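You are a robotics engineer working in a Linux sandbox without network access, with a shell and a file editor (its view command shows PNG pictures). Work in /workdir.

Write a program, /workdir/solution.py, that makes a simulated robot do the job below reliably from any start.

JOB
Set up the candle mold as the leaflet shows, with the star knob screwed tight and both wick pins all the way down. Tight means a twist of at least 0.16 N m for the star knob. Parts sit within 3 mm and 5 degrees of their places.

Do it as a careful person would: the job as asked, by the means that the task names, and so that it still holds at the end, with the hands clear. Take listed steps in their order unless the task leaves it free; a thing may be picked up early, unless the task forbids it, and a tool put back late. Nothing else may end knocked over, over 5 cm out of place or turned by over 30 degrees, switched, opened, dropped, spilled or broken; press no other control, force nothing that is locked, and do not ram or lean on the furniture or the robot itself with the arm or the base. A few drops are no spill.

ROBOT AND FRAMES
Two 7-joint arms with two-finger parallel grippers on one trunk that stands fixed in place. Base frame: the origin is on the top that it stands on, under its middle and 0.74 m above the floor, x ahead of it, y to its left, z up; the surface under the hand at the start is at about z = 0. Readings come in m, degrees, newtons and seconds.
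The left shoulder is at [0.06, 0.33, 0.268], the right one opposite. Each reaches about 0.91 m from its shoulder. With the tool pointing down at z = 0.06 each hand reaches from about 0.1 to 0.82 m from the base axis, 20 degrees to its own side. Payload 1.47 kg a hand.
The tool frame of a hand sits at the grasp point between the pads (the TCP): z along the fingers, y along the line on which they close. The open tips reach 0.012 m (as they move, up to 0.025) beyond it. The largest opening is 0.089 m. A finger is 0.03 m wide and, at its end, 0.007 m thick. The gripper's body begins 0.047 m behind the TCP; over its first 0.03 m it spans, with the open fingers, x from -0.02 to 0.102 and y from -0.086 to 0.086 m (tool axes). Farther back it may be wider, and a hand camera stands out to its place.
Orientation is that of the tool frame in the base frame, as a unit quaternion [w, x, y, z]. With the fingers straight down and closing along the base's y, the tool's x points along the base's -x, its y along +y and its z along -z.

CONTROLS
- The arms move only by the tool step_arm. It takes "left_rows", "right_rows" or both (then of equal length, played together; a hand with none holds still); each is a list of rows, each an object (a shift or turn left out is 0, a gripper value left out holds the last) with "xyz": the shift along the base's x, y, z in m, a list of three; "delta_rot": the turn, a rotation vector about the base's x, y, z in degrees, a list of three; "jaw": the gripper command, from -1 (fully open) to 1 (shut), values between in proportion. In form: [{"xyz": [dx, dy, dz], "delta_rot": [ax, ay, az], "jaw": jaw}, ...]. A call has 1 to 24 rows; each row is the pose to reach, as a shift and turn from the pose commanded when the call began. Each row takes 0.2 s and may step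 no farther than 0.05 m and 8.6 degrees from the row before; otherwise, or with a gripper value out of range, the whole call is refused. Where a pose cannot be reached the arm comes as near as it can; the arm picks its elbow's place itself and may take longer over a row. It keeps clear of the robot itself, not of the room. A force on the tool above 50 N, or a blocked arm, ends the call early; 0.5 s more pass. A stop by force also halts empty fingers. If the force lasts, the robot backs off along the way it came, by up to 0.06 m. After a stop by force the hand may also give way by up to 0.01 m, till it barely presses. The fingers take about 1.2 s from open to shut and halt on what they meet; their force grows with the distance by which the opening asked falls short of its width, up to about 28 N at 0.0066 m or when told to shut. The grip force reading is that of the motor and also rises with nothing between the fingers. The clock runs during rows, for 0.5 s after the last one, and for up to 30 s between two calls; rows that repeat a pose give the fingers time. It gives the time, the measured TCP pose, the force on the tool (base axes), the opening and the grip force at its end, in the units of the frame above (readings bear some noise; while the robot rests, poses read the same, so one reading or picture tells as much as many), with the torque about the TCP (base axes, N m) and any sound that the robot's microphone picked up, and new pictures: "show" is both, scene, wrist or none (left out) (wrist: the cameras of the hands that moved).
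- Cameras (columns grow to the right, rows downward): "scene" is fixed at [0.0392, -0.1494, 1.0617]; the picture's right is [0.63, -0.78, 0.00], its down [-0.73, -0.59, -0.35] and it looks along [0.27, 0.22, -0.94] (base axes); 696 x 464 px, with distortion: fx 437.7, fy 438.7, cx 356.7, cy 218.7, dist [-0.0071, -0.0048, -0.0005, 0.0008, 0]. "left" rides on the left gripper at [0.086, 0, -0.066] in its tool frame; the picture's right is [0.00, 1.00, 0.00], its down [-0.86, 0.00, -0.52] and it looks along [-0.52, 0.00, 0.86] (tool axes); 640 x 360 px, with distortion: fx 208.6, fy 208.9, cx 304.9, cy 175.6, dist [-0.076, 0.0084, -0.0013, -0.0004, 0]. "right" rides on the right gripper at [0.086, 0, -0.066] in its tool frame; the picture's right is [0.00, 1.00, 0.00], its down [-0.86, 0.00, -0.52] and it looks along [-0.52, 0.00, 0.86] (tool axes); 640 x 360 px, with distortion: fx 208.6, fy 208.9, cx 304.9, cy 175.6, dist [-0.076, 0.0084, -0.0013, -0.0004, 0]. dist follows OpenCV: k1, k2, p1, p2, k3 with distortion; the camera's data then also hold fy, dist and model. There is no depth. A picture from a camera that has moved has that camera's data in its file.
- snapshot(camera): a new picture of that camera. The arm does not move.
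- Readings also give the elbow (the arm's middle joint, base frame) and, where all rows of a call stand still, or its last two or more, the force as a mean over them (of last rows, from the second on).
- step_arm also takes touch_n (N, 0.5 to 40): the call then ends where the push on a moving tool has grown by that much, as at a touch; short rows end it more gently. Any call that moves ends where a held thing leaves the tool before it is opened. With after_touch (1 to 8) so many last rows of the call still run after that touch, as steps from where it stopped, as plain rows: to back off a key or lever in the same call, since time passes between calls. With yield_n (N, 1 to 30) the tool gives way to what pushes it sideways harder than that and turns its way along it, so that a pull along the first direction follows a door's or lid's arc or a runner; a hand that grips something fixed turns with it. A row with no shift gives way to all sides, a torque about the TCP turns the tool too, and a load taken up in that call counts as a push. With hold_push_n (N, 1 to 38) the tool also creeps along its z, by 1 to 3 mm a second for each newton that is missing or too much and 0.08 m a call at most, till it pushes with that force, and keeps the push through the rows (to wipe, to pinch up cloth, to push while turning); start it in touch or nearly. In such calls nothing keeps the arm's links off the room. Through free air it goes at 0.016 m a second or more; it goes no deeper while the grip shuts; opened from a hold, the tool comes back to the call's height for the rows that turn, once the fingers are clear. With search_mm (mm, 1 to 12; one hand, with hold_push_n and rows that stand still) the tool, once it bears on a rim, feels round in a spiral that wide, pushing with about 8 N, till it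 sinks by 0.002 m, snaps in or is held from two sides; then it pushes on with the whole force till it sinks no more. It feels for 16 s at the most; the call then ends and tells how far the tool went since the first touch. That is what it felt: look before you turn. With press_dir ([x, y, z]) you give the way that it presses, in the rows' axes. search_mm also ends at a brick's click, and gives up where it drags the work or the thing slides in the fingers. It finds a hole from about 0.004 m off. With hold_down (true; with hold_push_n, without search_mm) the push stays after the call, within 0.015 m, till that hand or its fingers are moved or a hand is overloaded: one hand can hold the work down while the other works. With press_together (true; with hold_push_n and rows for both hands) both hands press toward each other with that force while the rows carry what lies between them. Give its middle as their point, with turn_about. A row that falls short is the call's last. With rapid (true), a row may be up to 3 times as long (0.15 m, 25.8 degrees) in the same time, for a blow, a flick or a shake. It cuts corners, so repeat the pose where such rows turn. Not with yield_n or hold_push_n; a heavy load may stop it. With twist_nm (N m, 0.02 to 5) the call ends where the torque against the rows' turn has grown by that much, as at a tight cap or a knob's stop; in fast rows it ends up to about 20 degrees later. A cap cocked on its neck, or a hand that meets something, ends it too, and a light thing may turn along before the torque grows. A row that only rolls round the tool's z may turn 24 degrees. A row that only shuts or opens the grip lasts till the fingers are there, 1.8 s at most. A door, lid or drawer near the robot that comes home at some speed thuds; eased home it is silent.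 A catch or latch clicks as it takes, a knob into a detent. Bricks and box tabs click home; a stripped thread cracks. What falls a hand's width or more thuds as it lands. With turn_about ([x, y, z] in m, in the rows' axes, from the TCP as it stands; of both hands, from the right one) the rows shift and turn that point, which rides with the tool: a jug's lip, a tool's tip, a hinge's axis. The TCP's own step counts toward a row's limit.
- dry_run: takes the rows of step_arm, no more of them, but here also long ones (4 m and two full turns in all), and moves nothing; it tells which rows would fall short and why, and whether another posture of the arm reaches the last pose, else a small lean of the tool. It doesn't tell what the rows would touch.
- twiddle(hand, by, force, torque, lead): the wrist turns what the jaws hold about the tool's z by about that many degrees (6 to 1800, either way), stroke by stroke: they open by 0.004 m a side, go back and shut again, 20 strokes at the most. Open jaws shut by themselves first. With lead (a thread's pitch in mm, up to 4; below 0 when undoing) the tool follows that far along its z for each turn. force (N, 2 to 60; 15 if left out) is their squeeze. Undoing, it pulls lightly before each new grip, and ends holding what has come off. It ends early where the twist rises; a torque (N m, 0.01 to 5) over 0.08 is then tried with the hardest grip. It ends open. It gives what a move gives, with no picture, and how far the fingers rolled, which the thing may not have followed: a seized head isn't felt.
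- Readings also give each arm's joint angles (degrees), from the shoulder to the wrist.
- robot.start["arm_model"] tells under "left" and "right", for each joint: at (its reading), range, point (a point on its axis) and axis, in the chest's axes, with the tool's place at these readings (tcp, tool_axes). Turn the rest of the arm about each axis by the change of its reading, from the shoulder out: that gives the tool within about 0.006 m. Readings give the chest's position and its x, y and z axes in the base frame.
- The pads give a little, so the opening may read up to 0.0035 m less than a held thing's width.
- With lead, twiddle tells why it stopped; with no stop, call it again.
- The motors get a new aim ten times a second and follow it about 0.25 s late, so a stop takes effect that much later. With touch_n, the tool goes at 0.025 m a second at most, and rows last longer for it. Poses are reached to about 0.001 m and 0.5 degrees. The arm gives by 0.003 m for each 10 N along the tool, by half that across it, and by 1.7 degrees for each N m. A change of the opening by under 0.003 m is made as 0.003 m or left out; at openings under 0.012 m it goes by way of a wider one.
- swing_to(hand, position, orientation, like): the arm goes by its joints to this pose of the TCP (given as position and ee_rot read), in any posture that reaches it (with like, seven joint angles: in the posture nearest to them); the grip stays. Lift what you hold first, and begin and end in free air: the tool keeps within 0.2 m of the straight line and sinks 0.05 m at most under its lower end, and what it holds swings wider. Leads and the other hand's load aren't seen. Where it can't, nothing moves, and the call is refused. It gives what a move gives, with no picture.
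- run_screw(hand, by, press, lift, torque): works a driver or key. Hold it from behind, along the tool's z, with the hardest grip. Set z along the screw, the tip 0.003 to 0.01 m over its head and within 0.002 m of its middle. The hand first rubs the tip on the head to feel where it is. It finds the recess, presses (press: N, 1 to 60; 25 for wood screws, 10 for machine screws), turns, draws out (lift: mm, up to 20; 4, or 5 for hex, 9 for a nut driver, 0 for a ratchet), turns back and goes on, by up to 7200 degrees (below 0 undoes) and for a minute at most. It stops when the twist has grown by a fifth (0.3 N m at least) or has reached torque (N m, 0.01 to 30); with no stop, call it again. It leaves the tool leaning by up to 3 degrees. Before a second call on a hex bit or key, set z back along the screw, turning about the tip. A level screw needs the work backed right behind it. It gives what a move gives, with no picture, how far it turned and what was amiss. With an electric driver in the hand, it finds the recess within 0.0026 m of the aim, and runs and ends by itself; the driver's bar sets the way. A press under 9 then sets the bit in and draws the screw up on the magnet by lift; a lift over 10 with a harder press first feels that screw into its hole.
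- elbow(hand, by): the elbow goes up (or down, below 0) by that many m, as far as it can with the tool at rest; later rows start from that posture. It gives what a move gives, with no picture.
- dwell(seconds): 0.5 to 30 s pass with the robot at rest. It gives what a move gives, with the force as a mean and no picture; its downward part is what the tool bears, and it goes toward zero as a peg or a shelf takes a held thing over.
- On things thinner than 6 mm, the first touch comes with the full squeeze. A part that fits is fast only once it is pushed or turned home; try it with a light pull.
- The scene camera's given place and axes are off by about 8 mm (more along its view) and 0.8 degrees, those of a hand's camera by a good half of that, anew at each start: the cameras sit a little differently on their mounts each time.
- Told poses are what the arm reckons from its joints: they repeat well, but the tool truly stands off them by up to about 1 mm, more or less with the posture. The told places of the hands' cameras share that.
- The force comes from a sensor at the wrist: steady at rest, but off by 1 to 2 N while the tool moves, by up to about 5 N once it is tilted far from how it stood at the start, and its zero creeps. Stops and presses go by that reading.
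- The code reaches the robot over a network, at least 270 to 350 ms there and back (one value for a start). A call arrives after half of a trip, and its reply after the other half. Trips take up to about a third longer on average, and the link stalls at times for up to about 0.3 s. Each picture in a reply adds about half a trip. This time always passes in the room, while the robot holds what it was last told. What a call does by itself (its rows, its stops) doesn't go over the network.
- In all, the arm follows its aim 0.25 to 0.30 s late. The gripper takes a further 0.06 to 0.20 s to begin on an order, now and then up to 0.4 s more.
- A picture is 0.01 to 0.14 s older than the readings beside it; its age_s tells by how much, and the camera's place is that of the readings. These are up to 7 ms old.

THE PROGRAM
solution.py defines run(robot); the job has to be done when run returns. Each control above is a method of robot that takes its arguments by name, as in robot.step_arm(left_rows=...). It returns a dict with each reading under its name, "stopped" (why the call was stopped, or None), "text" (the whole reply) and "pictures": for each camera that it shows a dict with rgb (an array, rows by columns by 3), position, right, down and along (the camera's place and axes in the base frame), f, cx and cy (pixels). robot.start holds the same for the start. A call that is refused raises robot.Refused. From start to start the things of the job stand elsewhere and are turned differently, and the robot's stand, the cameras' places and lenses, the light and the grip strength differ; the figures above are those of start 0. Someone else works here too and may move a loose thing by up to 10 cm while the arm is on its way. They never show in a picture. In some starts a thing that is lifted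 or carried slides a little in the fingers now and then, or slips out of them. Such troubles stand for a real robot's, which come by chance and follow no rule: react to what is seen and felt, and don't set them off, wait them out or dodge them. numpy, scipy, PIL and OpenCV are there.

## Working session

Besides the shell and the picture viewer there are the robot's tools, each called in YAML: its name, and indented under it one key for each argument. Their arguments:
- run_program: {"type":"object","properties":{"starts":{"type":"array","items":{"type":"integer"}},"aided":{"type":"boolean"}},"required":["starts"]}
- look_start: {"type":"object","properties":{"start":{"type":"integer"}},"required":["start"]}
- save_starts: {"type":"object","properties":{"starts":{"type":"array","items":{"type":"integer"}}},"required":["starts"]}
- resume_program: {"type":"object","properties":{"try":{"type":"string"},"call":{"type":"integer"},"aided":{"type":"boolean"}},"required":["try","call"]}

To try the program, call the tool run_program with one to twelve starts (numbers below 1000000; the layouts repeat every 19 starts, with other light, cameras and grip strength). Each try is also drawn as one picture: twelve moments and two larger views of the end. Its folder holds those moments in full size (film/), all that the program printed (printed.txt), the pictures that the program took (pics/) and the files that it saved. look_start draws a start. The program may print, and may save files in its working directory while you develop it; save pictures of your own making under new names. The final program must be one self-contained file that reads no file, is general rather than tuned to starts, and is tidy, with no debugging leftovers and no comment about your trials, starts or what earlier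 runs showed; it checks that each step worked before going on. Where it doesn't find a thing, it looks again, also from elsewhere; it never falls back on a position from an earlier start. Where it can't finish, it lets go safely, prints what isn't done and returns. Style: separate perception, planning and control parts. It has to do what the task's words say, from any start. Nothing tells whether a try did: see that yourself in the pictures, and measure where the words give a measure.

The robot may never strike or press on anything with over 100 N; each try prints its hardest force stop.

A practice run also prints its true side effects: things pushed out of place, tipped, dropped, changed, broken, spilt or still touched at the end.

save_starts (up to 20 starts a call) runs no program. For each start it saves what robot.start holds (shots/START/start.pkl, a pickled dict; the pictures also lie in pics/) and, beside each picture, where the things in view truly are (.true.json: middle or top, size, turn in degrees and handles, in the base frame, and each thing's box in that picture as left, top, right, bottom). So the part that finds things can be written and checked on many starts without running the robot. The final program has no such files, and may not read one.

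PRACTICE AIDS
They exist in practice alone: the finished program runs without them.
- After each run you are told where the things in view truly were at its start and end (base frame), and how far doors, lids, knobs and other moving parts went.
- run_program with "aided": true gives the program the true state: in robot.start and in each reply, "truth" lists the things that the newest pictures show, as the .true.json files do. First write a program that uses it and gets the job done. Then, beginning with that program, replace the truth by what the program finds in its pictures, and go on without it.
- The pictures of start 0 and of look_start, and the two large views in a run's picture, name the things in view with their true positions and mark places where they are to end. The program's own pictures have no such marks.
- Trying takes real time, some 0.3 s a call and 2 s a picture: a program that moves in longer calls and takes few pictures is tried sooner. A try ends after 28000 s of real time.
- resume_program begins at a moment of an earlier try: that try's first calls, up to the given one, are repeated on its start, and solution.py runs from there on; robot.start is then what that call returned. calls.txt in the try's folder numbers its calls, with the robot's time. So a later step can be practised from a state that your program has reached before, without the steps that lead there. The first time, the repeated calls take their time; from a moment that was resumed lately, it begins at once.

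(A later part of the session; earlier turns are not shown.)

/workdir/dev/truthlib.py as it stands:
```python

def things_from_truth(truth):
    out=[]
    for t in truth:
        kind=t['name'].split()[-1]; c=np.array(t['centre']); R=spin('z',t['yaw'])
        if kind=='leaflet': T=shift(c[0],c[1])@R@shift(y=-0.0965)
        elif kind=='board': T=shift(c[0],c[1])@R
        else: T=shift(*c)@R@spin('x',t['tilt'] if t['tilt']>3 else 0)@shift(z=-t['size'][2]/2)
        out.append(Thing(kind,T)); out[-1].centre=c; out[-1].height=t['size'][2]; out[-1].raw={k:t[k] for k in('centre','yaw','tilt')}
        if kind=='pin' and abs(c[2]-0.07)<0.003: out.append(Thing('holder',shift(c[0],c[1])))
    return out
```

```bash
cd /workdir/dev; ls -la . src; wc -l src/*; cat build.sh; cat m5.py; ls x_*
```

```text
.:
total 408
drwxr-xr-x 9 agent agent  4096 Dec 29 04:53 .
drwxr-xr-x 8 agent agent  4096 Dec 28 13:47 ..
-rw-r--r-- 1 agent agent   869 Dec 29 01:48 b1.py
-rw-r--r-- 1 agent agent  1299 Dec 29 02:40 b2.py
-rw-r--r-- 1 agent agent   617 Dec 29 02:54 b3.py
-rw-r--r-- 1 agent agent   955 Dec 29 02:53 b4.py
-rw-r--r-- 1 agent agent  1828 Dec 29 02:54 b5.py
-rw-r--r-- 1 agent agent  1214 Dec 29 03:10 b6.py
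-rw-r--r-- 1 agent agent  1719 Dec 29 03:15 b7.py
-rwxr-xr-x 1 agent agent   284 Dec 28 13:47 build.sh
-rw-r--r-- 1 agent agent  1506 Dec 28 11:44 c1.py
-rw-r--r-- 1 agent agent  2320 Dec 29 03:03 data.py
-rw-r--r-- 1 agent agent  4749 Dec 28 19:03 dbg.py
-rw-r--r-- 1 agent agent   821 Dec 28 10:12 e1.py
-rw-r--r-- 1 agent agent  1573 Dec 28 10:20 e2.py
-rw-r--r-- 1 agent agent  3984 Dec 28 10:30 e3.py
-rw-r--r-- 1 agent agent  7744 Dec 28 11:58 e4.py
-rw-r--r-- 1 agent agent  1283 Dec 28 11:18 e5.py
-rw-r--r-- 1 agent agent  1278 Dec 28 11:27 e6.py
-rw-r--r-- 1 agent agent   172 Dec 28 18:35 ed.py
-rw-r--r-- 1 agent agent  1452 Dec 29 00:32 h1.py
-rw-r--r-- 1 agent agent   957 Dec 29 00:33 h2.py
-rw-r--r-- 1 agent agent   643 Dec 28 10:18 kin0.py
-rw-r--r-- 1 agent agent   778 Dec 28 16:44 m2.py
-rw-r--r-- 1 agent agent   447 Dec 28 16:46 m3.py
-rw-r--r-- 1 agent agent  1354 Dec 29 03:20 m4.py
-rw-r--r-- 1 agent agent   519 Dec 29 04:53 m5.py
-rw-r--r-- 1 agent agent  1900 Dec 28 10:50 mock0.py
-rw-r--r-- 1 agent agent 14308 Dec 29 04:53 mock1.py
-rw-r--r-- 1 agent agent   585 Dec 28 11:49 p1.py
-rw-r--r-- 1 agent agent   549 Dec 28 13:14 p10.py
-rw-r--r-- 1 agent agent  2043 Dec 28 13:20 p11.py
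-rw-r--r-- 1 agent agent  1389 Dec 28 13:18 p12.py
-rw-r--r-- 1 agent agent  2574 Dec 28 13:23 p13.py
-rw-r--r-- 1 agent agent   521 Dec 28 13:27 p14.py
-rw-r--r-- 1 agent agent   788 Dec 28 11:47 p2.py
-rw-r--r-- 1 agent agent   819 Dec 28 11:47 p3.py
-rw-r--r-- 1 agent agent  1677 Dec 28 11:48 p4.py
-rw-r--r-- 1 agent agent   877 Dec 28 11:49 p5.py
-rw-r--r-- 1 agent agent  3852 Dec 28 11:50 p6.py
-rw-r--r-- 1 agent agent  1992 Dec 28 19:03 p7.py
-rw-r--r-- 1 agent agent   715 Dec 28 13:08 p8.py
-rw-r--r-- 1 agent agent   160 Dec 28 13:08 p9.py
-rw-r--r-- 1 agent agent  4692 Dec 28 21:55 plan1.py
-rw-r--r-- 1 agent agent   580 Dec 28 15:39 q1.py
-rw-r--r-- 1 agent agent   498 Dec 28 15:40 q2.py
-rw-r--r-- 1 agent agent   711 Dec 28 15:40 q3.py
-rw-r--r-- 1 agent agent   546 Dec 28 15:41 q4.py
-rw-r--r-- 1 agent agent   881 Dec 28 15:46 q5.py
-rw-r--r-- 1 agent agent  1664 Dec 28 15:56 q6.py
-rw-r--r-- 1 agent agent   581 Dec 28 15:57 q7.py
-rw-r--r-- 1 agent agent  1169 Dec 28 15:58 q8.py
-rw-r--r-- 1 agent agent   928 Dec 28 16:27 r1.py
-rw-r--r-- 1 agent agent  1224 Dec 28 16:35 r2.py
-rw-r--r-- 1 agent agent  1580 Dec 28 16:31 r3.py
-rw-r--r-- 1 agent agent   878 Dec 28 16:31 r4.py
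-rw-r--r-- 1 agent agent  1178 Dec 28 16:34 r5.py
-rw-r--r-- 1 agent agent   832 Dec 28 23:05 replay.py
-rw-r--r-- 1 agent agent   432 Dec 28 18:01 s1.py
-rw-r--r-- 1 agent agent   458 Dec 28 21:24 s10.py
-rw-r--r-- 1 agent agent  1713 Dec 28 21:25 s11.py
-rw-r--r-- 1 agent agent   462 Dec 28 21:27 s12.py
-rw-r--r-- 1 agent agent   976 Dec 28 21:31 s13.py
-rw-r--r-- 1 agent agent   794 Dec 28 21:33 s14.py
-rw-r--r-- 1 agent agent   887 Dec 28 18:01 s2.py
-rw-r--r-- 1 agent agent  1047 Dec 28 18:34 s3.py
-rw-r--r-- 1 agent agent   726 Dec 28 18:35 s4.py
-rw-r--r-- 1 agent agent   158 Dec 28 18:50 s5.py
-rw-r--r-- 1 agent agent  2070 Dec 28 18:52 s6.py
-rw-r--r-- 1 agent agent  1063 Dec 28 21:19 s7.py
-rw-r--r-- 1 agent agent  1064 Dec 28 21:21 s8.py
-rw-r--r-- 1 agent agent  1038 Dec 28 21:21 s9.py
-rw-r--r-- 1 agent agent   810 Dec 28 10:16 sheet.py
drwxr-xr-x 2 agent agent  4096 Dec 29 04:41 src
drwxr-xr-x 2 agent agent  4096 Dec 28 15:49 src_bak_011
drwxr-xr-x 2 agent agent  4096 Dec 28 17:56 src_bak_012
drwxr-xr-x 2 agent agent  4096 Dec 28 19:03 src_bak_016
drwxr-xr-x 2 agent agent  4096 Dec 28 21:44 src_bak_017
drwxr-xr-x 2 agent agent  4096 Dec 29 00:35 src_bak_021
drwxr-xr-x 2 agent agent  4096 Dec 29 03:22 src_bak_024
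-rw-r--r-- 1 agent agent  1056 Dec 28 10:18 t1.py
-rw-r--r-- 1 agent agent   371 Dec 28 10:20 t2.py
-rw-r--r-- 1 agent agent  2234 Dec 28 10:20 t3.py
-rw-r--r-- 1 agent agent   771 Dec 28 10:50 t4.py
-rw-r--r-- 1 agent agent   860 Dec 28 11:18 t5.py
-rw-r--r-- 1 agent agent   598 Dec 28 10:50 truthlib.py
-rw-r--r-- 1 agent agent  1712 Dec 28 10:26 vlib.py
-rw-r--r-- 1 agent agent   126 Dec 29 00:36 x_resume.py
-rw-r--r-- 1 agent agent  4957 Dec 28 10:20 xlib.py
-rw-r--r-- 1 agent agent  1750 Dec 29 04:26 y1.py
-rw-r--r-- 1 agent agent  2039 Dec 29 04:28 y2.py
-rw-r--r-- 1 agent agent   755 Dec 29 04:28 y3.py
-rw-r--r-- 1 agent agent  1295 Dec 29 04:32 y4.py
-rw-r--r-- 1 agent agent  1049 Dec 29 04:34 y5.py
-rw-r--r-- 1 agent agent   772 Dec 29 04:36 y6.py

src:
total 136
drwxr-xr-x 2 agent agent  4096 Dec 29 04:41 .
drwxr-xr-x 9 agent agent  4096 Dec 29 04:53 ..
-rw-r--r-- 1 agent agent  6080 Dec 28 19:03 00_head.py
-rw-r--r-- 1 agent agent  8607 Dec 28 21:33 10_parts.py
-rw-r--r-- 1 agent agent   742 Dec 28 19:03 15_hand.py
-rw-r--r-- 1 agent agent 14672 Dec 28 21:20 20_perception.py
-rw-r--r-- 1 agent agent 23429 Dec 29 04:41 25_scene.py
-rw-r--r-- 1 agent agent 16830 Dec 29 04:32 30_planning.py
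-rw-r--r-- 1 agent agent  7597 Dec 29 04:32 35_grasps.py
-rw-r--r-- 1 agent agent  9240 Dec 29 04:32 38_planner.py
-rw-r--r-- 1 agent agent  7170 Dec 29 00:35 40_control.py
-rw-r--r-- 1 agent agent 15720 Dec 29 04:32 50_job.py
   173 src/00_head.py
   171 src/10_parts.py
    18 src/15_hand.py
   270 src/20_perception.py
   408 src/25_scene.py
   294 src/30_planning.py
   164 src/35_grasps.py
   178 src/38_planner.py
   162 src/40_control.py
   341 src/50_job.py
  2179 total
#!/bin/bash
# build.sh: development build; build.sh final: the program alone
cd /workdir
if [ "$1" = final ]; then cat dev/src/[0-5]*.py > solution.py; else cat dev/src/[0-5]*.py dev/truthlib.py dev/dbg.py "$@" > solution.py; fi
python3 -m py_compile solution.py && wc -l solution.py
from mock1 import *
exec(open('x_prepare.py').read(),S.__dict__)
for a in sys.argv[1:]:
    st,_,task=a.partition(':'); m=Mock(int(st)); t0=time.time(); print('==',a,flush=True); J=S.Job(m); plans=[]; take=J.take
    def logged(t): plans.append(f'{t.part.kind[:2]}:{t.take.side[0]}{t.grasp.pitch}({t.cost:.0f})'+'*'*(not t.goal.on_mold)); take(t)
    J.take=logged; S.prepare(J,m,task); J.assemble(); J.finish(); print('  ',' '.join(plans),f'| seated {len(m.seated)} sim {m.t:.0f} cpu {time.time()-t0:.0f}',flush=True)
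x_resume.py
```

```bash
cd /workdir/dev; cat src/00_head.py src/10_parts.py src/15_hand.py
```

```text
"""Sets up the two-cavity candle mold: seals, tubes, yoke, star knob, wick pins.

The file has five parts: geometry and the parts' shapes, perception, planning, control, and the job.
Poses are 4 x 4 matrices in the base frame; lengths are in m and angles in degrees.
"""
import heapq
import itertools
from collections import Counter
from dataclasses import dataclass, field, replace
from functools import cache, partial

import cv2
import numpy as np
from scipy.linalg import block_diag
from scipy.ndimage import median_filter, minimum_filter
from scipy.spatial.distance import cdist
from scipy.spatial.transform import Rotation

SIDES = ("left", "right")
OTHER = {"left": "right", "right": "left"}
OUTWARD = {"left": 1, "right": -1}
UP = np.array([0.0, 0.0, 1.0])


class Trouble(Exception):
    """A step did not work as planned; the job looks again and tries anew."""


class Barred(Trouble):
    """The arm has no way to a posture, or the robot refused it."""


class Stuck(Trouble):
    """No plan was found for the scene as it is known."""


class Moved(Trouble):
    """A thing is not where the plan had it."""


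# ======================================================================================================
# Geometry
# ======================================================================================================

def frame(rotation=None, origin=(0.0, 0.0, 0.0)):
    pose = np.eye(4)
    if rotation is not None:
        pose[:3, :3] = rotation
    pose[:3, 3] = origin
    return pose


def shift(x=0.0, y=0.0, z=0.0):
    return frame(None, (x, y, z))


def spin(axis, degrees):
    """Turn about axis "x", "y" or "z"; an array of angles gives an array of poses."""
    angle = np.radians(np.asarray(degrees, float))
    i, j = {"x": (1, 2), "y": (2, 0), "z": (0, 1)}[axis]
    pose = np.zeros(angle.shape + (4, 4)) + np.eye(4)
    pose[..., i, i] = pose[..., j, j] = np.cos(angle)
    pose[..., j, i] = np.sin(angle)
    pose[..., i, j] = -pose[..., j, i]
    return pose


def invert(pose):
    return frame(pose[:3, :3].T, -pose[:3, :3].T @ pose[:3, 3])


def carry(pose, points):
    """Points given in a frame (or in each of many frames), in that frame's parent."""
    return np.asarray(points) @ np.swapaxes(pose[..., :3, :3], -1, -2) + (
        pose[:3, 3] if pose.ndim == 2 else pose[..., None, :3, 3])


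def unit(vectors):
    return vectors / (np.linalg.norm(vectors, axis=-1, keepdims=True) + 1e-12)


def moved(pose, by):
    return frame(pose[:3, :3], pose[:3, 3] + by)


def nudged(pose, by, pivot):
    """The pose shifted by by[:3] and turned about the pivot by the rotation vector by[3:] (radians)."""
    return frame(Rotation.from_rotvec(by[3:]).as_matrix(), pivot + by[:3]) @ moved(pose, -pivot)


def difference(start, end):
    """The shift and the rotation vector, both in the parent's axes, that lead from start to end."""
    turn = Rotation.from_matrix(end[:3, :3] @ start[:3, :3].T).as_rotvec(degrees=True)
    return end[:3, 3] - start[:3, 3], turn


def between(start, end, step, turn_step):
    """Poses on the straight way from start to end, without start."""
    way, turn = difference(start, end)
    count = int(np.ceil(max(np.linalg.norm(way) / step, np.linalg.norm(turn) / turn_step, 1e-6)))
    return [frame(Rotation.from_rotvec(turn * t, degrees=True).as_matrix() @ start[:3, :3], start[:3, 3] + way * t)
            for t in np.arange(1, count + 1) / count]


def angle_between(a, b):
    return float(np.degrees(np.arctan2(np.linalg.norm(np.cross(a, b)), np.dot(a, b))))


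def bearing(vector):
    return float(np.degrees(np.arctan2(vector[1], vector[0])))


def heading(pose):
    return bearing(pose[:3, 0])


def ramp(values, low, high):
    return np.clip((values - low) / (high - low), 0, 1)


def ring(radius, count, z=0.0):
    angle = np.arange(count) * 2 * np.pi / count
    return np.stack([radius * np.cos(angle), radius * np.sin(angle), np.full(count, z)], 1)


def lattice(xs, ys, zs):
    return np.array(list(itertools.product(xs, ys, zs)), float)


@dataclass
class Solid:
    """A box, or a drum about its own z, for collision checks."""
    pose: np.ndarray
    half: np.ndarray
    round: bool = False

    def at(self, pose):
        return Solid(pose @ self.pose, self.half, self.round)

    def distance(self, points):
        local = (points - self.pose[:3, 3]) @ self.pose[:3, :3]
        if self.round:
            out = np.stack([np.hypot(local[..., 0], local[..., 1]), np.abs(local[..., 2])], -1) - self.half[1:]
        else:
            out = np.abs(local) - self.half
        return np.linalg.norm(np.maximum(out, 0), axis=-1) + np.minimum(out.max(-1), 0)

    def blocks(self, eye, points):
        """Which points are hidden from the eye by this solid."""
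        start = self.pose[:3, :3].T @ (eye - self.pose[:3, 3])[:, None]
        ray = self.pose[:3, :3].T @ (points - eye).T + 1e-12
        through, half = -start / ray, np.abs(self.half[:, None] / ray)
        enter, leave = (through - half).max(0), (through + half).min(0)
        if self.round:
            square = ray[0] ** 2 + ray[1] ** 2
            through = -(start[0] * ray[0] + start[1] * ray[1]) / square
            half = np.sqrt(np.maximum(through ** 2 - (start[0] ** 2 + start[1] ** 2 - self.half[0] ** 2) / square, 0))
            enter, leave = np.maximum(enter, through - half), np.minimum(leave, through + half)
        return np.maximum(enter, 0) < np.minimum(leave, 1 - 0.001 / np.linalg.norm(ray, axis=0))

    def surface(self):
        """Points spread over the solid's outline."""
        xs, ys, zs = (np.linspace(-h, h, int(2 * h / 0.015) + 2) for h in self.half)
        local = np.vstack([ring(self.half[0], 8, z) for z in zs]) if self.round else lattice(xs, ys, zs)
        return carry(self.pose, local)


def box(length, width, bottom, top, x=0.0, y=0.0):
    return Solid(shift(x, y, (bottom + top) / 2), np.array([length, width, top - bottom]) / 2)


def drum(radius, bottom, top):
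    return Solid(shift(z=(bottom + top) / 2), np.array([radius, radius, (top - bottom) / 2]), True)


# ======================================================================================================
# The kit. Each part has its origin under its middle and its z upward as it sits in the finished mold.
# ======================================================================================================

PLATE = (0.170, 0.076, 0.012)
CAVITY_X, RECESS_RADIUS, RECESS_FLOOR = 0.045, 0.026, 0.010
POST_RADIUS, POST_TOP = 0.004, 0.124
FLANGE_RADIUS, FLANGE_TOP, PLUG_RADIUS, SEAL_TOP = 0.025, 0.010, 0.0215, 0.018
TUBE_RADIUS, BORE_RADIUS, TUBE_LENGTH = 0.0244, 0.0219, 0.0848
YOKE, BOSS_HEIGHT = (0.146, 0.020, 0.018), 0.006
HUB_RADIUS, HUB_TOP, STAR_RADIUS, STAR_FLATS, KNOB_TOP = 0.008, 0.011, 0.018, 0.032, 0.023
SHAFT_RADIUS, HEAD_RADIUS, HEAD_BOTTOM, PIN_TOP = 0.002, 0.007, 0.096, 0.118
THREAD_PITCH_MM, TIGHT_TWIST = 1.25, 0.22
BOARD = (0.170, 0.190, 0.009)
HOLDER_RADIUS, HOLDER_TOP, PIN_IN_HOLDER = 0.016, 0.049, 0.011
LEAFLET_WIDTH, LEAFLET_LENGTH, LEAFLET_LEAN, LEAFLET_DEPTH = 0.420, 0.297, 27.0, 0.193

TUBE_SEAT = RECESS_FLOOR + FLANGE_TOP
YOKE_TOP = TUBE_SEAT + TUBE_LENGTH + YOKE[2] - BOSS_HEIGHT
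SEAT_HEIGHT = {"seal": RECESS_FLOOR, "tube": TUBE_SEAT, "yoke": YOKE_TOP - YOKE[2], "knob": YOKE_TOP,
               "pin": YOKE_TOP - HEAD_BOTTOM}
ENTRY_DEPTH = {"seal": PLATE[2] - RECESS_FLOOR, "tube": SEAL_TOP - FLANGE_TOP, "knob": POST_TOP - YOKE_TOP,
               "yoke": POST_TOP - YOKE_TOP + YOKE[2] - BOSS_HEIGHT, "pin": HEAD_BOTTOM}

SOLIDS = {
    "base": [box(PLATE[0], PLATE[1], 0, PLATE[2]), drum(POST_RADIUS, 0, POST_TOP)],
    "seal": [drum(FLANGE_RADIUS, 0, FLANGE_TOP), drum(PLUG_RADIUS, FLANGE_TOP, SEAL_TOP)],
    "tube": [drum(TUBE_RADIUS, 0, TUBE_LENGTH)],
    "yoke": [box(YOKE[0], YOKE[1], 0, YOKE[2])],
    "knob": [drum(HUB_RADIUS, 0, HUB_TOP), drum(STAR_RADIUS, HUB_TOP, KNOB_TOP)],
    "pin": [drum(SHAFT_RADIUS, 0, HEAD_BOTTOM), drum(HEAD_RADIUS, HEAD_BOTTOM, PIN_TOP)],
    "board": [box(BOARD[0], BOARD[1], 0, BOARD[2])],
    "holder": [drum(HOLDER_RADIUS, 0, HOLDER_TOP)],
    "leaflet": [box(LEAFLET_WIDTH, 0.02, 0, LEAFLET_LENGTH + 0.006, y=0.008).at(spin("x", -LEAFLET_LEAN)),
                box(LEAFLET_WIDTH, LEAFLET_DEPTH, 0, 0.01, y=0.097), box(LEAFLET_WIDTH, 0.10, 0, 0.16, y=0.135),
                box(0.26, 0.025, 0, 0.26).at(shift(y=0.172) @ spin("x", 8))],
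}


def lathe(*profile, x=0.0, y=0.0):
    """Points on a round body with these (radius, height) corners."""
    return np.vstack([ring(radius, 36, z) for radius, z in profile]) + (x, y, 0)


def slab(length, width, corner, *heights, x=0.0):
    """Points round a rectangle with rounded corners, at each height."""
    arcs = carry(spin("z", 7.5), ring(corner, 24))
    outline = arcs + np.sign(arcs) * (length / 2 - corner, width / 2 - corner, 0)
    return np.vstack([outline + (x, 0, z) for z in heights])


def boss(x):
    """Points on one of the yoke's bosses: a chamfered disc with flat sides."""
    points = lathe((0.0198, 0), (0.0215, 0.002), (0.0215, BOSS_HEIGHT), x=x)
    half_width = np.where(points[:, 2] > 0, 0.0095, 0.008)
    points[:, 1] = np.clip(points[:, 1], -half_width, half_width)
    return points


def lobe(turn):
    """Points round one lobe of the star knob."""
    angle = np.arange(-18, 19, 4.0)
    radius = 0.0151 + 0.0026 * np.cos(np.radians(6 * angle))
    outline = np.vstack([radius[:, None] * spin("z", turn + angle)[:, :3, 0], np.zeros(3)])
    return np.vstack([outline + 0.0116 * UP, outline + 0.0224 * UP])


# Convex lumps, with their paints, whose joint outline is what a camera sees of a part.
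LUMPS = {
    "base": [("metal", lathe((POST_RADIUS, PLATE[2]), (POST_RADIUS, POST_TOP - 0.002), (0.0028, POST_TOP)))],
    "seal": [("red", lathe((0.024, 0), (FLANGE_RADIUS, 0.001), (FLANGE_RADIUS, FLANGE_TOP))),
             ("red", lathe((PLUG_RADIUS, FLANGE_TOP), (PLUG_RADIUS, 0.014), (0.0198, SEAL_TOP)))],
    "tube": [("metal", lathe((TUBE_RADIUS, 0), (TUBE_RADIUS, TUBE_LENGTH)))],
    "yoke": [("yellow", slab(YOKE[0], YOKE[1], 0.005, BOSS_HEIGHT, YOKE[2]))]
    + [("yellow", boss(x)) for x in (-CAVITY_X, CAVITY_X)],
    "knob": [("slate", lathe((HUB_RADIUS, 0), (HUB_RADIUS, HUB_TOP))),
             ("slate", lathe((0.0136, 0.0116), (0.0136, 0.0224)))] + [("slate", lobe(60 * k)) for k in range(6)],
    "pin": [("metal", lathe((0.001, 0), (SHAFT_RADIUS, 0.002), (SHAFT_RADIUS, HEAD_BOTTOM))),
            ("blue", lathe((0.006, HEAD_BOTTOM), (HEAD_RADIUS, 0.097), (HEAD_RADIUS, 0.116), (0.0053, PIN_TOP)))],
    "board": [("not mat", slab(BOARD[0], BOARD[1], 0.010, 0, BOARD[2]))],
    "holder": [("not mat", lathe((HOLDER_RADIUS, 0), (HOLDER_RADIUS, HOLDER_TOP)))],
    "leaflet": [("pale or not mat", carry(pose, slab(LEAFLET_WIDTH, length, 0.001, 0))) for pose, length in (
        (spin("x", 90 - LEAFLET_LEAN) @ shift(y=LEAFLET_LENGTH / 2), LEAFLET_LENGTH),
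        (shift(y=LEAFLET_DEPTH / 2 + 0.01), LEAFLET_DEPTH - 0.02))],
}

# Rims of flat faces that are brighter than what lies beyond: (points, face up 1 or down -1, outer 1 or hole -1).
RIMS = {
    "base": [(slab(PLATE[0], PLATE[1], 0.010, PLATE[2]), 1, 1)]
    + [(lathe((RECESS_RADIUS, PLATE[2]), x=x), 1, -1) for x in (-CAVITY_X, CAVITY_X)],
    "seal": [(lathe((0.005, SEAL_TOP)), 1, -1)],
    "tube": [(lathe((radius, z)), face, side) for radius, side in ((TUBE_RADIUS, 1), (BORE_RADIUS, -1))
             for z, face in ((0, -1), (TUBE_LENGTH, 1))],
    "yoke": [(lathe((radius, z), x=x), face, -1)
             for x, radius, bottom in ((-CAVITY_X, 0.0023, 0), (0, 0.0043, BOSS_HEIGHT), (CAVITY_X, 0.0023, 0))
             for z, face in ((bottom, -1), (YOKE[2], 1))],
}

# Lines along faces that no step or hole crosses: (points, the face's normal).
PLAIN = {"yoke": [(lattice(np.arange(-0.069, 0.0695, 0.001), (y,), (z,)), normal) for side in (-1, 1)
                  for y, z, normal in ((0.0065 * side, YOKE[2], UP), (YOKE[1] / 2 * side, 0.012, (0, side, 0)))]}


def seat_of(kind, end):
    """A part's pose on the base, at its end -1 or 1, or (0) on the post."""
    return shift(end * CAVITY_X, 0, SEAT_HEIGHT[kind])


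def spread(shifts, turns):
    """The covariance of a pose from its deviations along (m) and about (degrees) three axes."""
    return np.diag(np.r_[np.broadcast_to(shifts, 3), np.radians(np.broadcast_to(turns, 3))] ** 2)


def spread_about(joint, shifts, turns, middle):
    """The same for deviations along and about a joint's axes, for a body whose middle lies elsewhere."""
    axes = joint[:3, :3]
    lever = np.block([[axes, np.cross(axes.T, middle - joint[:3, 3]).T], [np.zeros((3, 3)), axes]])
    return lever @ spread(shifts, turns) @ lever.T


def twins_of(kind, step=12, any_turn=False):
    """Motions that leave a part looking the same; round parts, or on request all, turn in these steps."""
    periods = {} if any_turn else {"base": 180, "board": 90, "leaflet": 360, "yoke": 180, "knob": 60}
    turns = spin("z", np.arange(0, 360, periods.get(kind, step)))
    if kind == "tube":
        return np.concatenate([turns, shift(z=TUBE_LENGTH) @ spin("x", 180) @ turns])
    return turns


def nearest_twin(kind, pose, like, any_turn=False):
    """Of the poses in which a part looks the same, the one that is turned most like another."""
    twins = pose @ twins_of(kind, 0.5, any_turn)
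    return twins[(twins[:, :3, :3] * like[:3, :3]).sum((1, 2)).argmax()]


@dataclass(eq=False)
class Thing:
    """A thing with its pose, the doubt about that pose, and the parts fitted to it (posed in its own frame)."""
    kind: str
    pose: np.ndarray
    doubt: np.ndarray = field(default_factory=lambda: spread(0.01, 10))
    fitted: list = field(default_factory=list)

    def members(self):
        return [(self.kind, self.pose)] + [(part.kind, self.pose @ part.pose) for part in self.fitted]

    def solids(self):
        return [solid.at(pose) for kind, pose in self.members() for solid in SOLIDS[kind]]

    def points(self):
        return carry(self.pose, np.vstack([points for _, points in LUMPS[self.kind]]))

    def gap_to(self, pose):
        """How far the thing's points lie from where they would be in that pose, at the most."""
        own = np.vstack([points for _, points in LUMPS[self.kind]])
        return np.linalg.norm(carry(nearest_twin(self.kind, pose, self.pose), own) - self.points(), axis=1).max()

    @property
    def middle(self):
        points = self.points()
        return (points.min(0) + points.max(0)) / 2

    @property
    def size(self):
        return np.ptp(self.points(), axis=0).max()

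    @property
    def tilt(self):
        return angle_between(self.pose[:3, 2], UP)


FULL_OPENING = 0.0889
MAST = [drum(0.055, 0, 0.09), box(0.19, 0.06, 0, 0.125, x=-0.03),
        drum(0.04, 0, 0.95).at(shift(0.016, 0, 0) @ spin("y", -13.7))]


def tip_reach(opening):
    """How far the fingertips stand beyond the TCP."""
    return float(np.sqrt(0.055 ** 2 - (opening / 2 - 0.009) ** 2) - 0.030)


def hand_solids(opening):
    """The parts of a hand that stand in its camera's view, in the tool frame."""
    pad, tip = opening / 2, tip_reach(opening)
    fingers = [box(0.032, width, tip - back, tip - front, y=side * (pad + width / 2)) for side in (-1, 1)
               for width, front, back in ((0.008, -0.001, 0.02), (0.015, 0.008, 0.05), (0.04, 0.03, 0.1))]
    return fingers + [box(0.054, 0.12, -0.12, -0.044)]
```

```bash
cd /workdir/dev; cat src/20_perception.py
```

```text
# ======================================================================================================
# Perception
# ======================================================================================================

MAT_COLOUR = np.array([0.62, 1.0, 0.955], np.float32)
MOUNT_DOUBT = spread(0.005, 0.6)
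PROBE_STEP = 0.5
TIP_OVERHANG = 0.6


def paint_match(paint, colours):
    """How well colours, scaled so that the mat has MAT_COLOUR, match a paint or "not" a paint: from 0 to 1."""
    if paint.startswith("not "):
        return 1 - paint_match(paint[4:], colours)
    red, green, blue = np.moveaxis(colours, -1, 0)
    top = np.maximum(np.maximum(red, green), blue) + 0.08
    cool, warm = (green - red) / top, (green - blue) / top
    if paint == "mat":
        return ramp(cool, 0.12, 0.26) * ramp(warm, -0.2, -0.1)
    if paint == "red":
        return ramp(cool, -0.25, -0.45) * ramp(warm, 0.25, 0.15)
    if paint == "yellow":
        return ramp(warm, 0.2, 0.35) * ramp(cool, -0.45, -0.3)
    if paint == "blue":
        return ramp(warm, -0.1, -0.22) * ramp(cool, 0.1, 0.2)
    if paint == "pale":
        return ramp(top, 1.1, 1.4) * ramp(cool, 0.22, 0.12) * ramp(warm - cool, 0.2, 0.1)
    if paint == "slate":
        bluish = ramp(warm - cool, 0.03, -0.05) * ramp(top, 1.6, 1.3) * ramp(warm, -0.3, -0.2)
        black = np.maximum(ramp(top, 0.55, 0.4) * ramp(warm - cool, 0.2, 0.1), ramp(top, 0.36, 0.26))
        return ramp(cool, 0.26, 0.18) * np.maximum(bluish, black)
    if paint == "dark":
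        return ramp(top, 0.9, 0.6) * ramp(cool, 0.26, 0.18)
    raise ValueError(paint)


@dataclass(eq=False)
class Mount:
    """A hand camera's given place in the tool frame, and the correction of its pose with the doubt about that."""
    place: np.ndarray
    pose: np.ndarray = field(default_factory=frame)
    doubt: np.ndarray = field(default_factory=MOUNT_DOUBT.copy)


class View:
    """One picture of a hand's camera."""

    def __init__(self, picture, mount, tool, opening):
        self.mount = mount
        self.given = frame(np.array([picture[axis] for axis in ("right", "down", "along")]).T, carry(tool, mount.place))
        self.focal = np.array([picture["f"], picture.get("fy", picture["f"])])
        self.centre = np.array([picture["cx"], picture["cy"]])
        self.lens = picture.get("dist", [0.0] * 5)
        self.hand = [solid.at(tool) for solid in hand_solids(opening)]
        self.rgb = np.ascontiguousarray(picture["rgb"])
        sparse = self.rgb[::4, ::4].reshape(-1, 3).astype(np.float32)
        green = sparse[:, 1]
        mat = (green - sparse[:, 0] > 0.2 * (green + 10)) & (np.abs(green - sparse[:, 2]) < 0.25 * green)
        self.gain = MAT_COLOUR / np.median(sparse[mat], 0) if mat.mean() > 0.02 else np.float32(1 / 110)

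    @property
    def camera(self):
        return self.given @ self.mount.pose

    def pixels(self, points):
        local = carry(invert(self.camera), points)
        x, y = np.clip(local[..., :2] / np.maximum(local[..., 2:], 1e-4), -4, 4).T
        k1, k2, p1, p2, k3 = self.lens
        square = x * x + y * y
        scale = 1 + square * (k1 + square * (k2 + square * k3))
        return np.stack([x * scale + 2 * p1 * x * y + p2 * (square + 2 * x * x),
                         y * scale + 2 * p2 * x * y + p1 * (square + 2 * y * y)]).T * self.focal + self.centre

    def sees(self, points, solids):
        """Which points lie in the picture and are hidden neither by the hand nor by the solids."""
        pixels, eye = self.pixels(points), self.camera[:3, 3]
        seen = ((pixels > 3) & (pixels < np.array(self.rgb.shape[1::-1]) - 4)).all(1)
        if seen.any():
            sight = unit(points[seen].mean(0) - eye)
            width = np.arccos(np.clip((unit(points[seen] - eye) @ sight).min(), -1, 1))
            for solid in self.hand + solids:
                away, size = solid.pose[:3, 3] - eye, np.linalg.norm(solid.half)
                distance = np.linalg.norm(away)
                if size > distance or np.arccos(away @ sight / distance) < width + np.arcsin(size / distance):
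                    seen[seen] = ~solid.blocks(eye, points[seen])
        return seen

    def colours(self, pixels):
        """The scaled colours at a two-dimensional array of pixels."""
        return cv2.remap(self.rgb, pixels.astype(np.float32), None, cv2.INTER_LINEAR,
                         borderMode=cv2.BORDER_REPLICATE) * self.gain


def walk_round(corners, flat, spacing):
    """Evenly spaced places on a closed line: as points in space, their directions and points in the picture."""
    lengths = np.linalg.norm(np.roll(flat, -1, 0) - flat, axis=1) + 1e-9
    ends = np.cumsum(lengths)
    count = int(np.clip(ends[-1] / spacing, 8, 240))
    places = (np.arange(count) + 0.5) * ends[-1] / count
    side = np.searchsorted(ends, places)
    share = ((ends[side] - places) / lengths[side])[:, None]
    ahead = (side + 1) % len(corners)
    return (share * corners[side] + (1 - share) * corners[ahead], unit(corners[ahead] - corners[side]),
            share * flat[side] + (1 - share) * flat[ahead])


def contour(view, kind, pose):
    """The edges that a part shows: points, their directions, points on their inner side, and their paints."""
    to_camera, pixel = invert(view.camera), 1 / view.focal[0]
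    hulls, edges = [], []

    def flatten(points):
        local = carry(to_camera, points)
        return local[:, :2] / np.maximum(local[:, 2:], 0.005)

    for paint, lump in LUMPS[kind]:
        points = carry(pose, lump)
        flat = flatten(points)
        hull = cv2.convexHull(np.float32(flat * 1000), returnPoints=False)[:, 0]
        hulls.append((paint, points[hull], flat[hull]))
    for paint, corners, flat in hulls:
        points, directions, places = walk_round(corners, flat, 2.5 * pixel)
        outer = np.ones(len(points), bool)
        for _, _, other in hulls:
            if other is not flat:
                outward = unit(np.roll(other, -1, 0) - other)[:, ::-1] * (1, -1)
                outer &= (places @ outward.T - (other * outward).sum(1)).max(1) > 0.5 * pixel
        edges.append((points[outer], directions[outer], 0 * points[outer] + corners.mean(0), [paint] * outer.sum()))
    for rim, face, side in RIMS.get(kind, []):
        corners = carry(pose, rim)
        if face * pose[:3, 2] @ unit(view.camera[:3, 3] - corners.mean(0)) > 0.2:
            points, directions, _ = walk_round(corners, flatten(corners), 2.5 * pixel)
            inner = points + 0.001 * side * np.cross(pose[:3, 2], directions)
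            edges.append((points, directions, inner, ["rim"] * len(points)))
    return [np.concatenate(column) for column in zip(*edges)]


def find_edges(view, kind, pose, solids, reach):
    """Looks for a part's edges within reach (pixels) of where its pose puts them.

    Returns the edge points, how each moves across its edge in the picture (pixels per m), how far off it
    was found, and how sure that is.
    """
    points, directions, inner, paints = contour(view, kind, pose)
    seen = view.sees(points, solids)
    if kind == "knob":  # Its edges do not show against the fingers, which are as dark.
        seen &= view.sees(points + 0.04 * unit(points - view.camera[:3, 3]), [])
    if seen.sum() < 4:
        return np.zeros((0, 3)), np.zeros((0, 3)), np.zeros(0), np.zeros(0)
    points, directions, inner, paints = points[seen], directions[seen], inner[seen], paints[seen]
    pixels = view.pixels(points)
    slopes = np.stack([view.pixels(points + 1e-5 * axis) - pixels for axis in np.eye(3)], -1) / 1e-5
    along = unit(np.einsum("nij,nj->ni", slopes, directions))
    normals = along[:, ::-1] * (1, -1)
    normals *= np.sign(np.einsum("ni,nij,nj->n", normals, slopes, points - inner))[:, None]
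    steps = np.arange(-reach - 2, reach + 2.01, PROBE_STEP)
    probes = pixels[:, None] + steps[:, None] * normals[:, None]
    profile = sum(view.colours(probes + beside * along[:, None]) for beside in (-0.7, 0, 0.7)) / 3
    change = profile[:, 5:-3] - profile[:, 3:-5]
    inside, outside, steps = profile[:, :-8], profile[:, 8:], steps[4:-4]
    strength = np.linalg.norm(change, axis=2)
    sure = 0.6 * ramp(strength, 0.04, 0.2)
    for paint in set(paints) - {"metal"}:
        rows = paints == paint
        if paint == "rim":
            strength[rows] = np.maximum(-change[rows].sum(2) / np.sqrt(3), 0)
            sure[rows] = ramp(strength[rows], 0.04, 0.3)
        else:
            sure[rows] = np.max([paint_match(option, inside[rows]) * (1 - paint_match(option, outside[rows]))
                                 for option in paint.split(" or ")], 0)
        if paint == "slate":  # Its dark sides take on the hue of what they mirror.
            light_in, light_out = inside[rows].max(2), outside[rows].max(2)
            sure[rows] = np.maximum(sure[rows], 0.7 * ramp(light_in, 0.6, 0.45) * ramp(light_out - light_in, 0.1, 0.3))
    peaks = (strength[:, 1:-1] >= strength[:, :-2]) & (strength[:, 1:-1] >= strength[:, 2:])
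    merit = peaks * (np.sqrt(strength) * sure * np.exp(-0.7 * (steps / reach) ** 2))[:, 1:-1]
    rows, best = np.arange(len(points)), merit.argmax(1) + 1
    before, peak, after = (strength[rows, best + i] for i in (-1, 0, 1))
    offsets = steps[best] + PROBE_STEP * np.clip(0.5 * (after - before) / (2 * peak - before - after + 1e-6), -1, 1)
    return points, np.einsum("ni,nij->nj", normals, slopes), offsets, sure[rows, best] * (merit.max(1) > 0)


def stripes(view, thing, solids):
    """How strongly narrow stripes cross the faces of a thing that should be plain, as a share of their brightness."""
    strongest = 0.0
    for line, normal in PLAIN.get(thing.kind, []):
        points = carry(thing.pose, line)
        facing = unit(view.camera[:3, 3] - points) @ thing.pose[:3, :3] @ normal > 0.5
        light = view.colours(view.pixels(points)[None])[0].sum(1) + 0.1
        contrast = np.abs(light / median_filter(light, 15) - 1)
        strongest = max(strongest, (contrast * minimum_filter(facing & view.sees(points, solids), 11)).max())
    return strongest


def fit(things, views, others, reaches, mounts=()):
    """Moves the things (and corrects the given camera mounts) till their edges match the views.

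    Each pose starts from its doubt and ends with a smaller one. Returns for each thing the share of its edges
    that were confirmed, and how many edges it should show.
    """
    unknowns = list(things) + list(mounts)
    slot = {item: np.arange(6) + 6 * i for i, item in enumerate(unknowns)}
    prior = block_diag(*[np.linalg.inv(item.doubt) for item in unknowns])
    total = np.zeros(len(prior))
    for reach in reaches:
        blocks = []
        pivots = {item: item.middle if item in things else np.zeros(3) for item in unknowns}
        members = [(thing, kind, pose, [solid.at(pose) for solid in SOLIDS[kind]])
                   for thing in list(things) + [other for other in others if other not in things]
                   for kind, pose in thing.members()]
        for view, (thing, kind, pose, own) in itertools.product(views, members):
            if thing in things:
                solids = [solid for member in members if member[3] is not own for solid in member[3]]
                points, slopes, offsets, sure = find_edges(view, kind, pose, solids, reach)
                jacobian, columns = np.hstack([slopes, np.cross(points - pivots[thing], slopes)]), slot[thing]
                if view.mount in mounts:
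                    axes, eye = view.given[:3, :3], view.given[:3, 3]
                    jacobian = np.hstack([jacobian, -slopes @ axes, -np.cross(points - eye, slopes) @ axes])
                    columns = np.r_[columns, slot[view.mount]]
                blocks.append((thing, columns, jacobian, offsets, sure))
        step = np.zeros(len(prior))
        for scale in np.array([0.6, 0.4, 0.25, 0.25]) * reach:
            normal, pull = prior.copy(), -prior @ total
            for _, columns, jacobian, offsets, sure in blocks:
                weights = sure / (1 + ((offsets - jacobian @ step[columns]) / max(scale, 0.6)) ** 2) ** 2
                # Blur makes all edges of a part seem a little too far out or in; that share is left aside.
                weighted = jacobian.T * weights
                weighted -= np.outer(weighted.sum(1), weights) / (weights.sum() + 12)
                normal[np.ix_(columns, columns)] += weighted @ jacobian
                pull[columns] += weighted @ offsets
            step = np.linalg.solve(normal, pull)
        total += step
        for item in unknowns:
            item.pose = nudged(item.pose, step[slot[item]], pivots[item])
    doubt, confirmed, shown = np.linalg.inv(normal), dict.fromkeys(things, 0.0), dict.fromkeys(things, 0)
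    for item in unknowns:
        item.doubt = doubt[np.ix_(slot[item], slot[item])]
    for thing, columns, jacobian, offsets, sure in blocks:
        confirmed[thing] += sure @ np.exp(-(offsets - jacobian @ step[columns]) ** 2 / 2)
        shown[thing] += len(sure)
    return [(confirmed[thing] / max(shown[thing], 1), shown[thing]) for thing in things]


def swivel_to_tip(view, pose, hinge):
    """A held pin's pose, turned about its head round the hinge till its tip is where the view shows it.

    The camera looks along the plane of that swivel, so only the end of the shaft tells of it.
    """
    head = carry(pose, (0, 0, HEAD_BOTTOM + 0.01))
    hinge = hinge * np.sign(np.cross(hinge, pose[:3, 2]) @ (head - view.camera[:3, 3]))
    poses = np.array([nudged(pose, np.r_[0, 0, 0, angle * hinge], head)
                      for angle in np.radians(np.arange(-14, 14, 0.1))])
    tips = view.pixels(poses[:, :3, 3])
    along, middle = unit(tips[-1] - tips[0]), tips[len(tips) // 2]
    places = (tips - middle) @ along
    steps = np.arange(places[0] - 12, places[-1] + 5, 0.25)
    beside = np.array([-3.5, 0, 3.5])[:, None, None] * along[::-1] * (1, -1)
    left, centre, right = view.colours(middle + steps[:, None] * along + beside)
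    ridge = np.minimum(np.linalg.norm(centre - left, axis=1), np.linalg.norm(centre - right, axis=1))
    level = np.convolve(ridge, np.ones(8) / 8, "same")
    before = np.min([np.interp(places - back, steps, level) for back in range(2, 11)], 0)
    fall = before / (np.interp(places + 2.5, steps, level) + 0.1)
    if fall.max() < 2:
        return pose
    rough = places[fall > 0.8 * fall.max()].mean()
    near = np.abs(steps - rough) < 3
    inner, outer = np.interp(rough + np.array([-3, 3]), steps, level)
    end = steps[near][0] + 0.25 * ramp(ridge[near], outer, inner).sum()
    return poses[np.abs(places + TIP_OVERHANG - end).argmin()]
```

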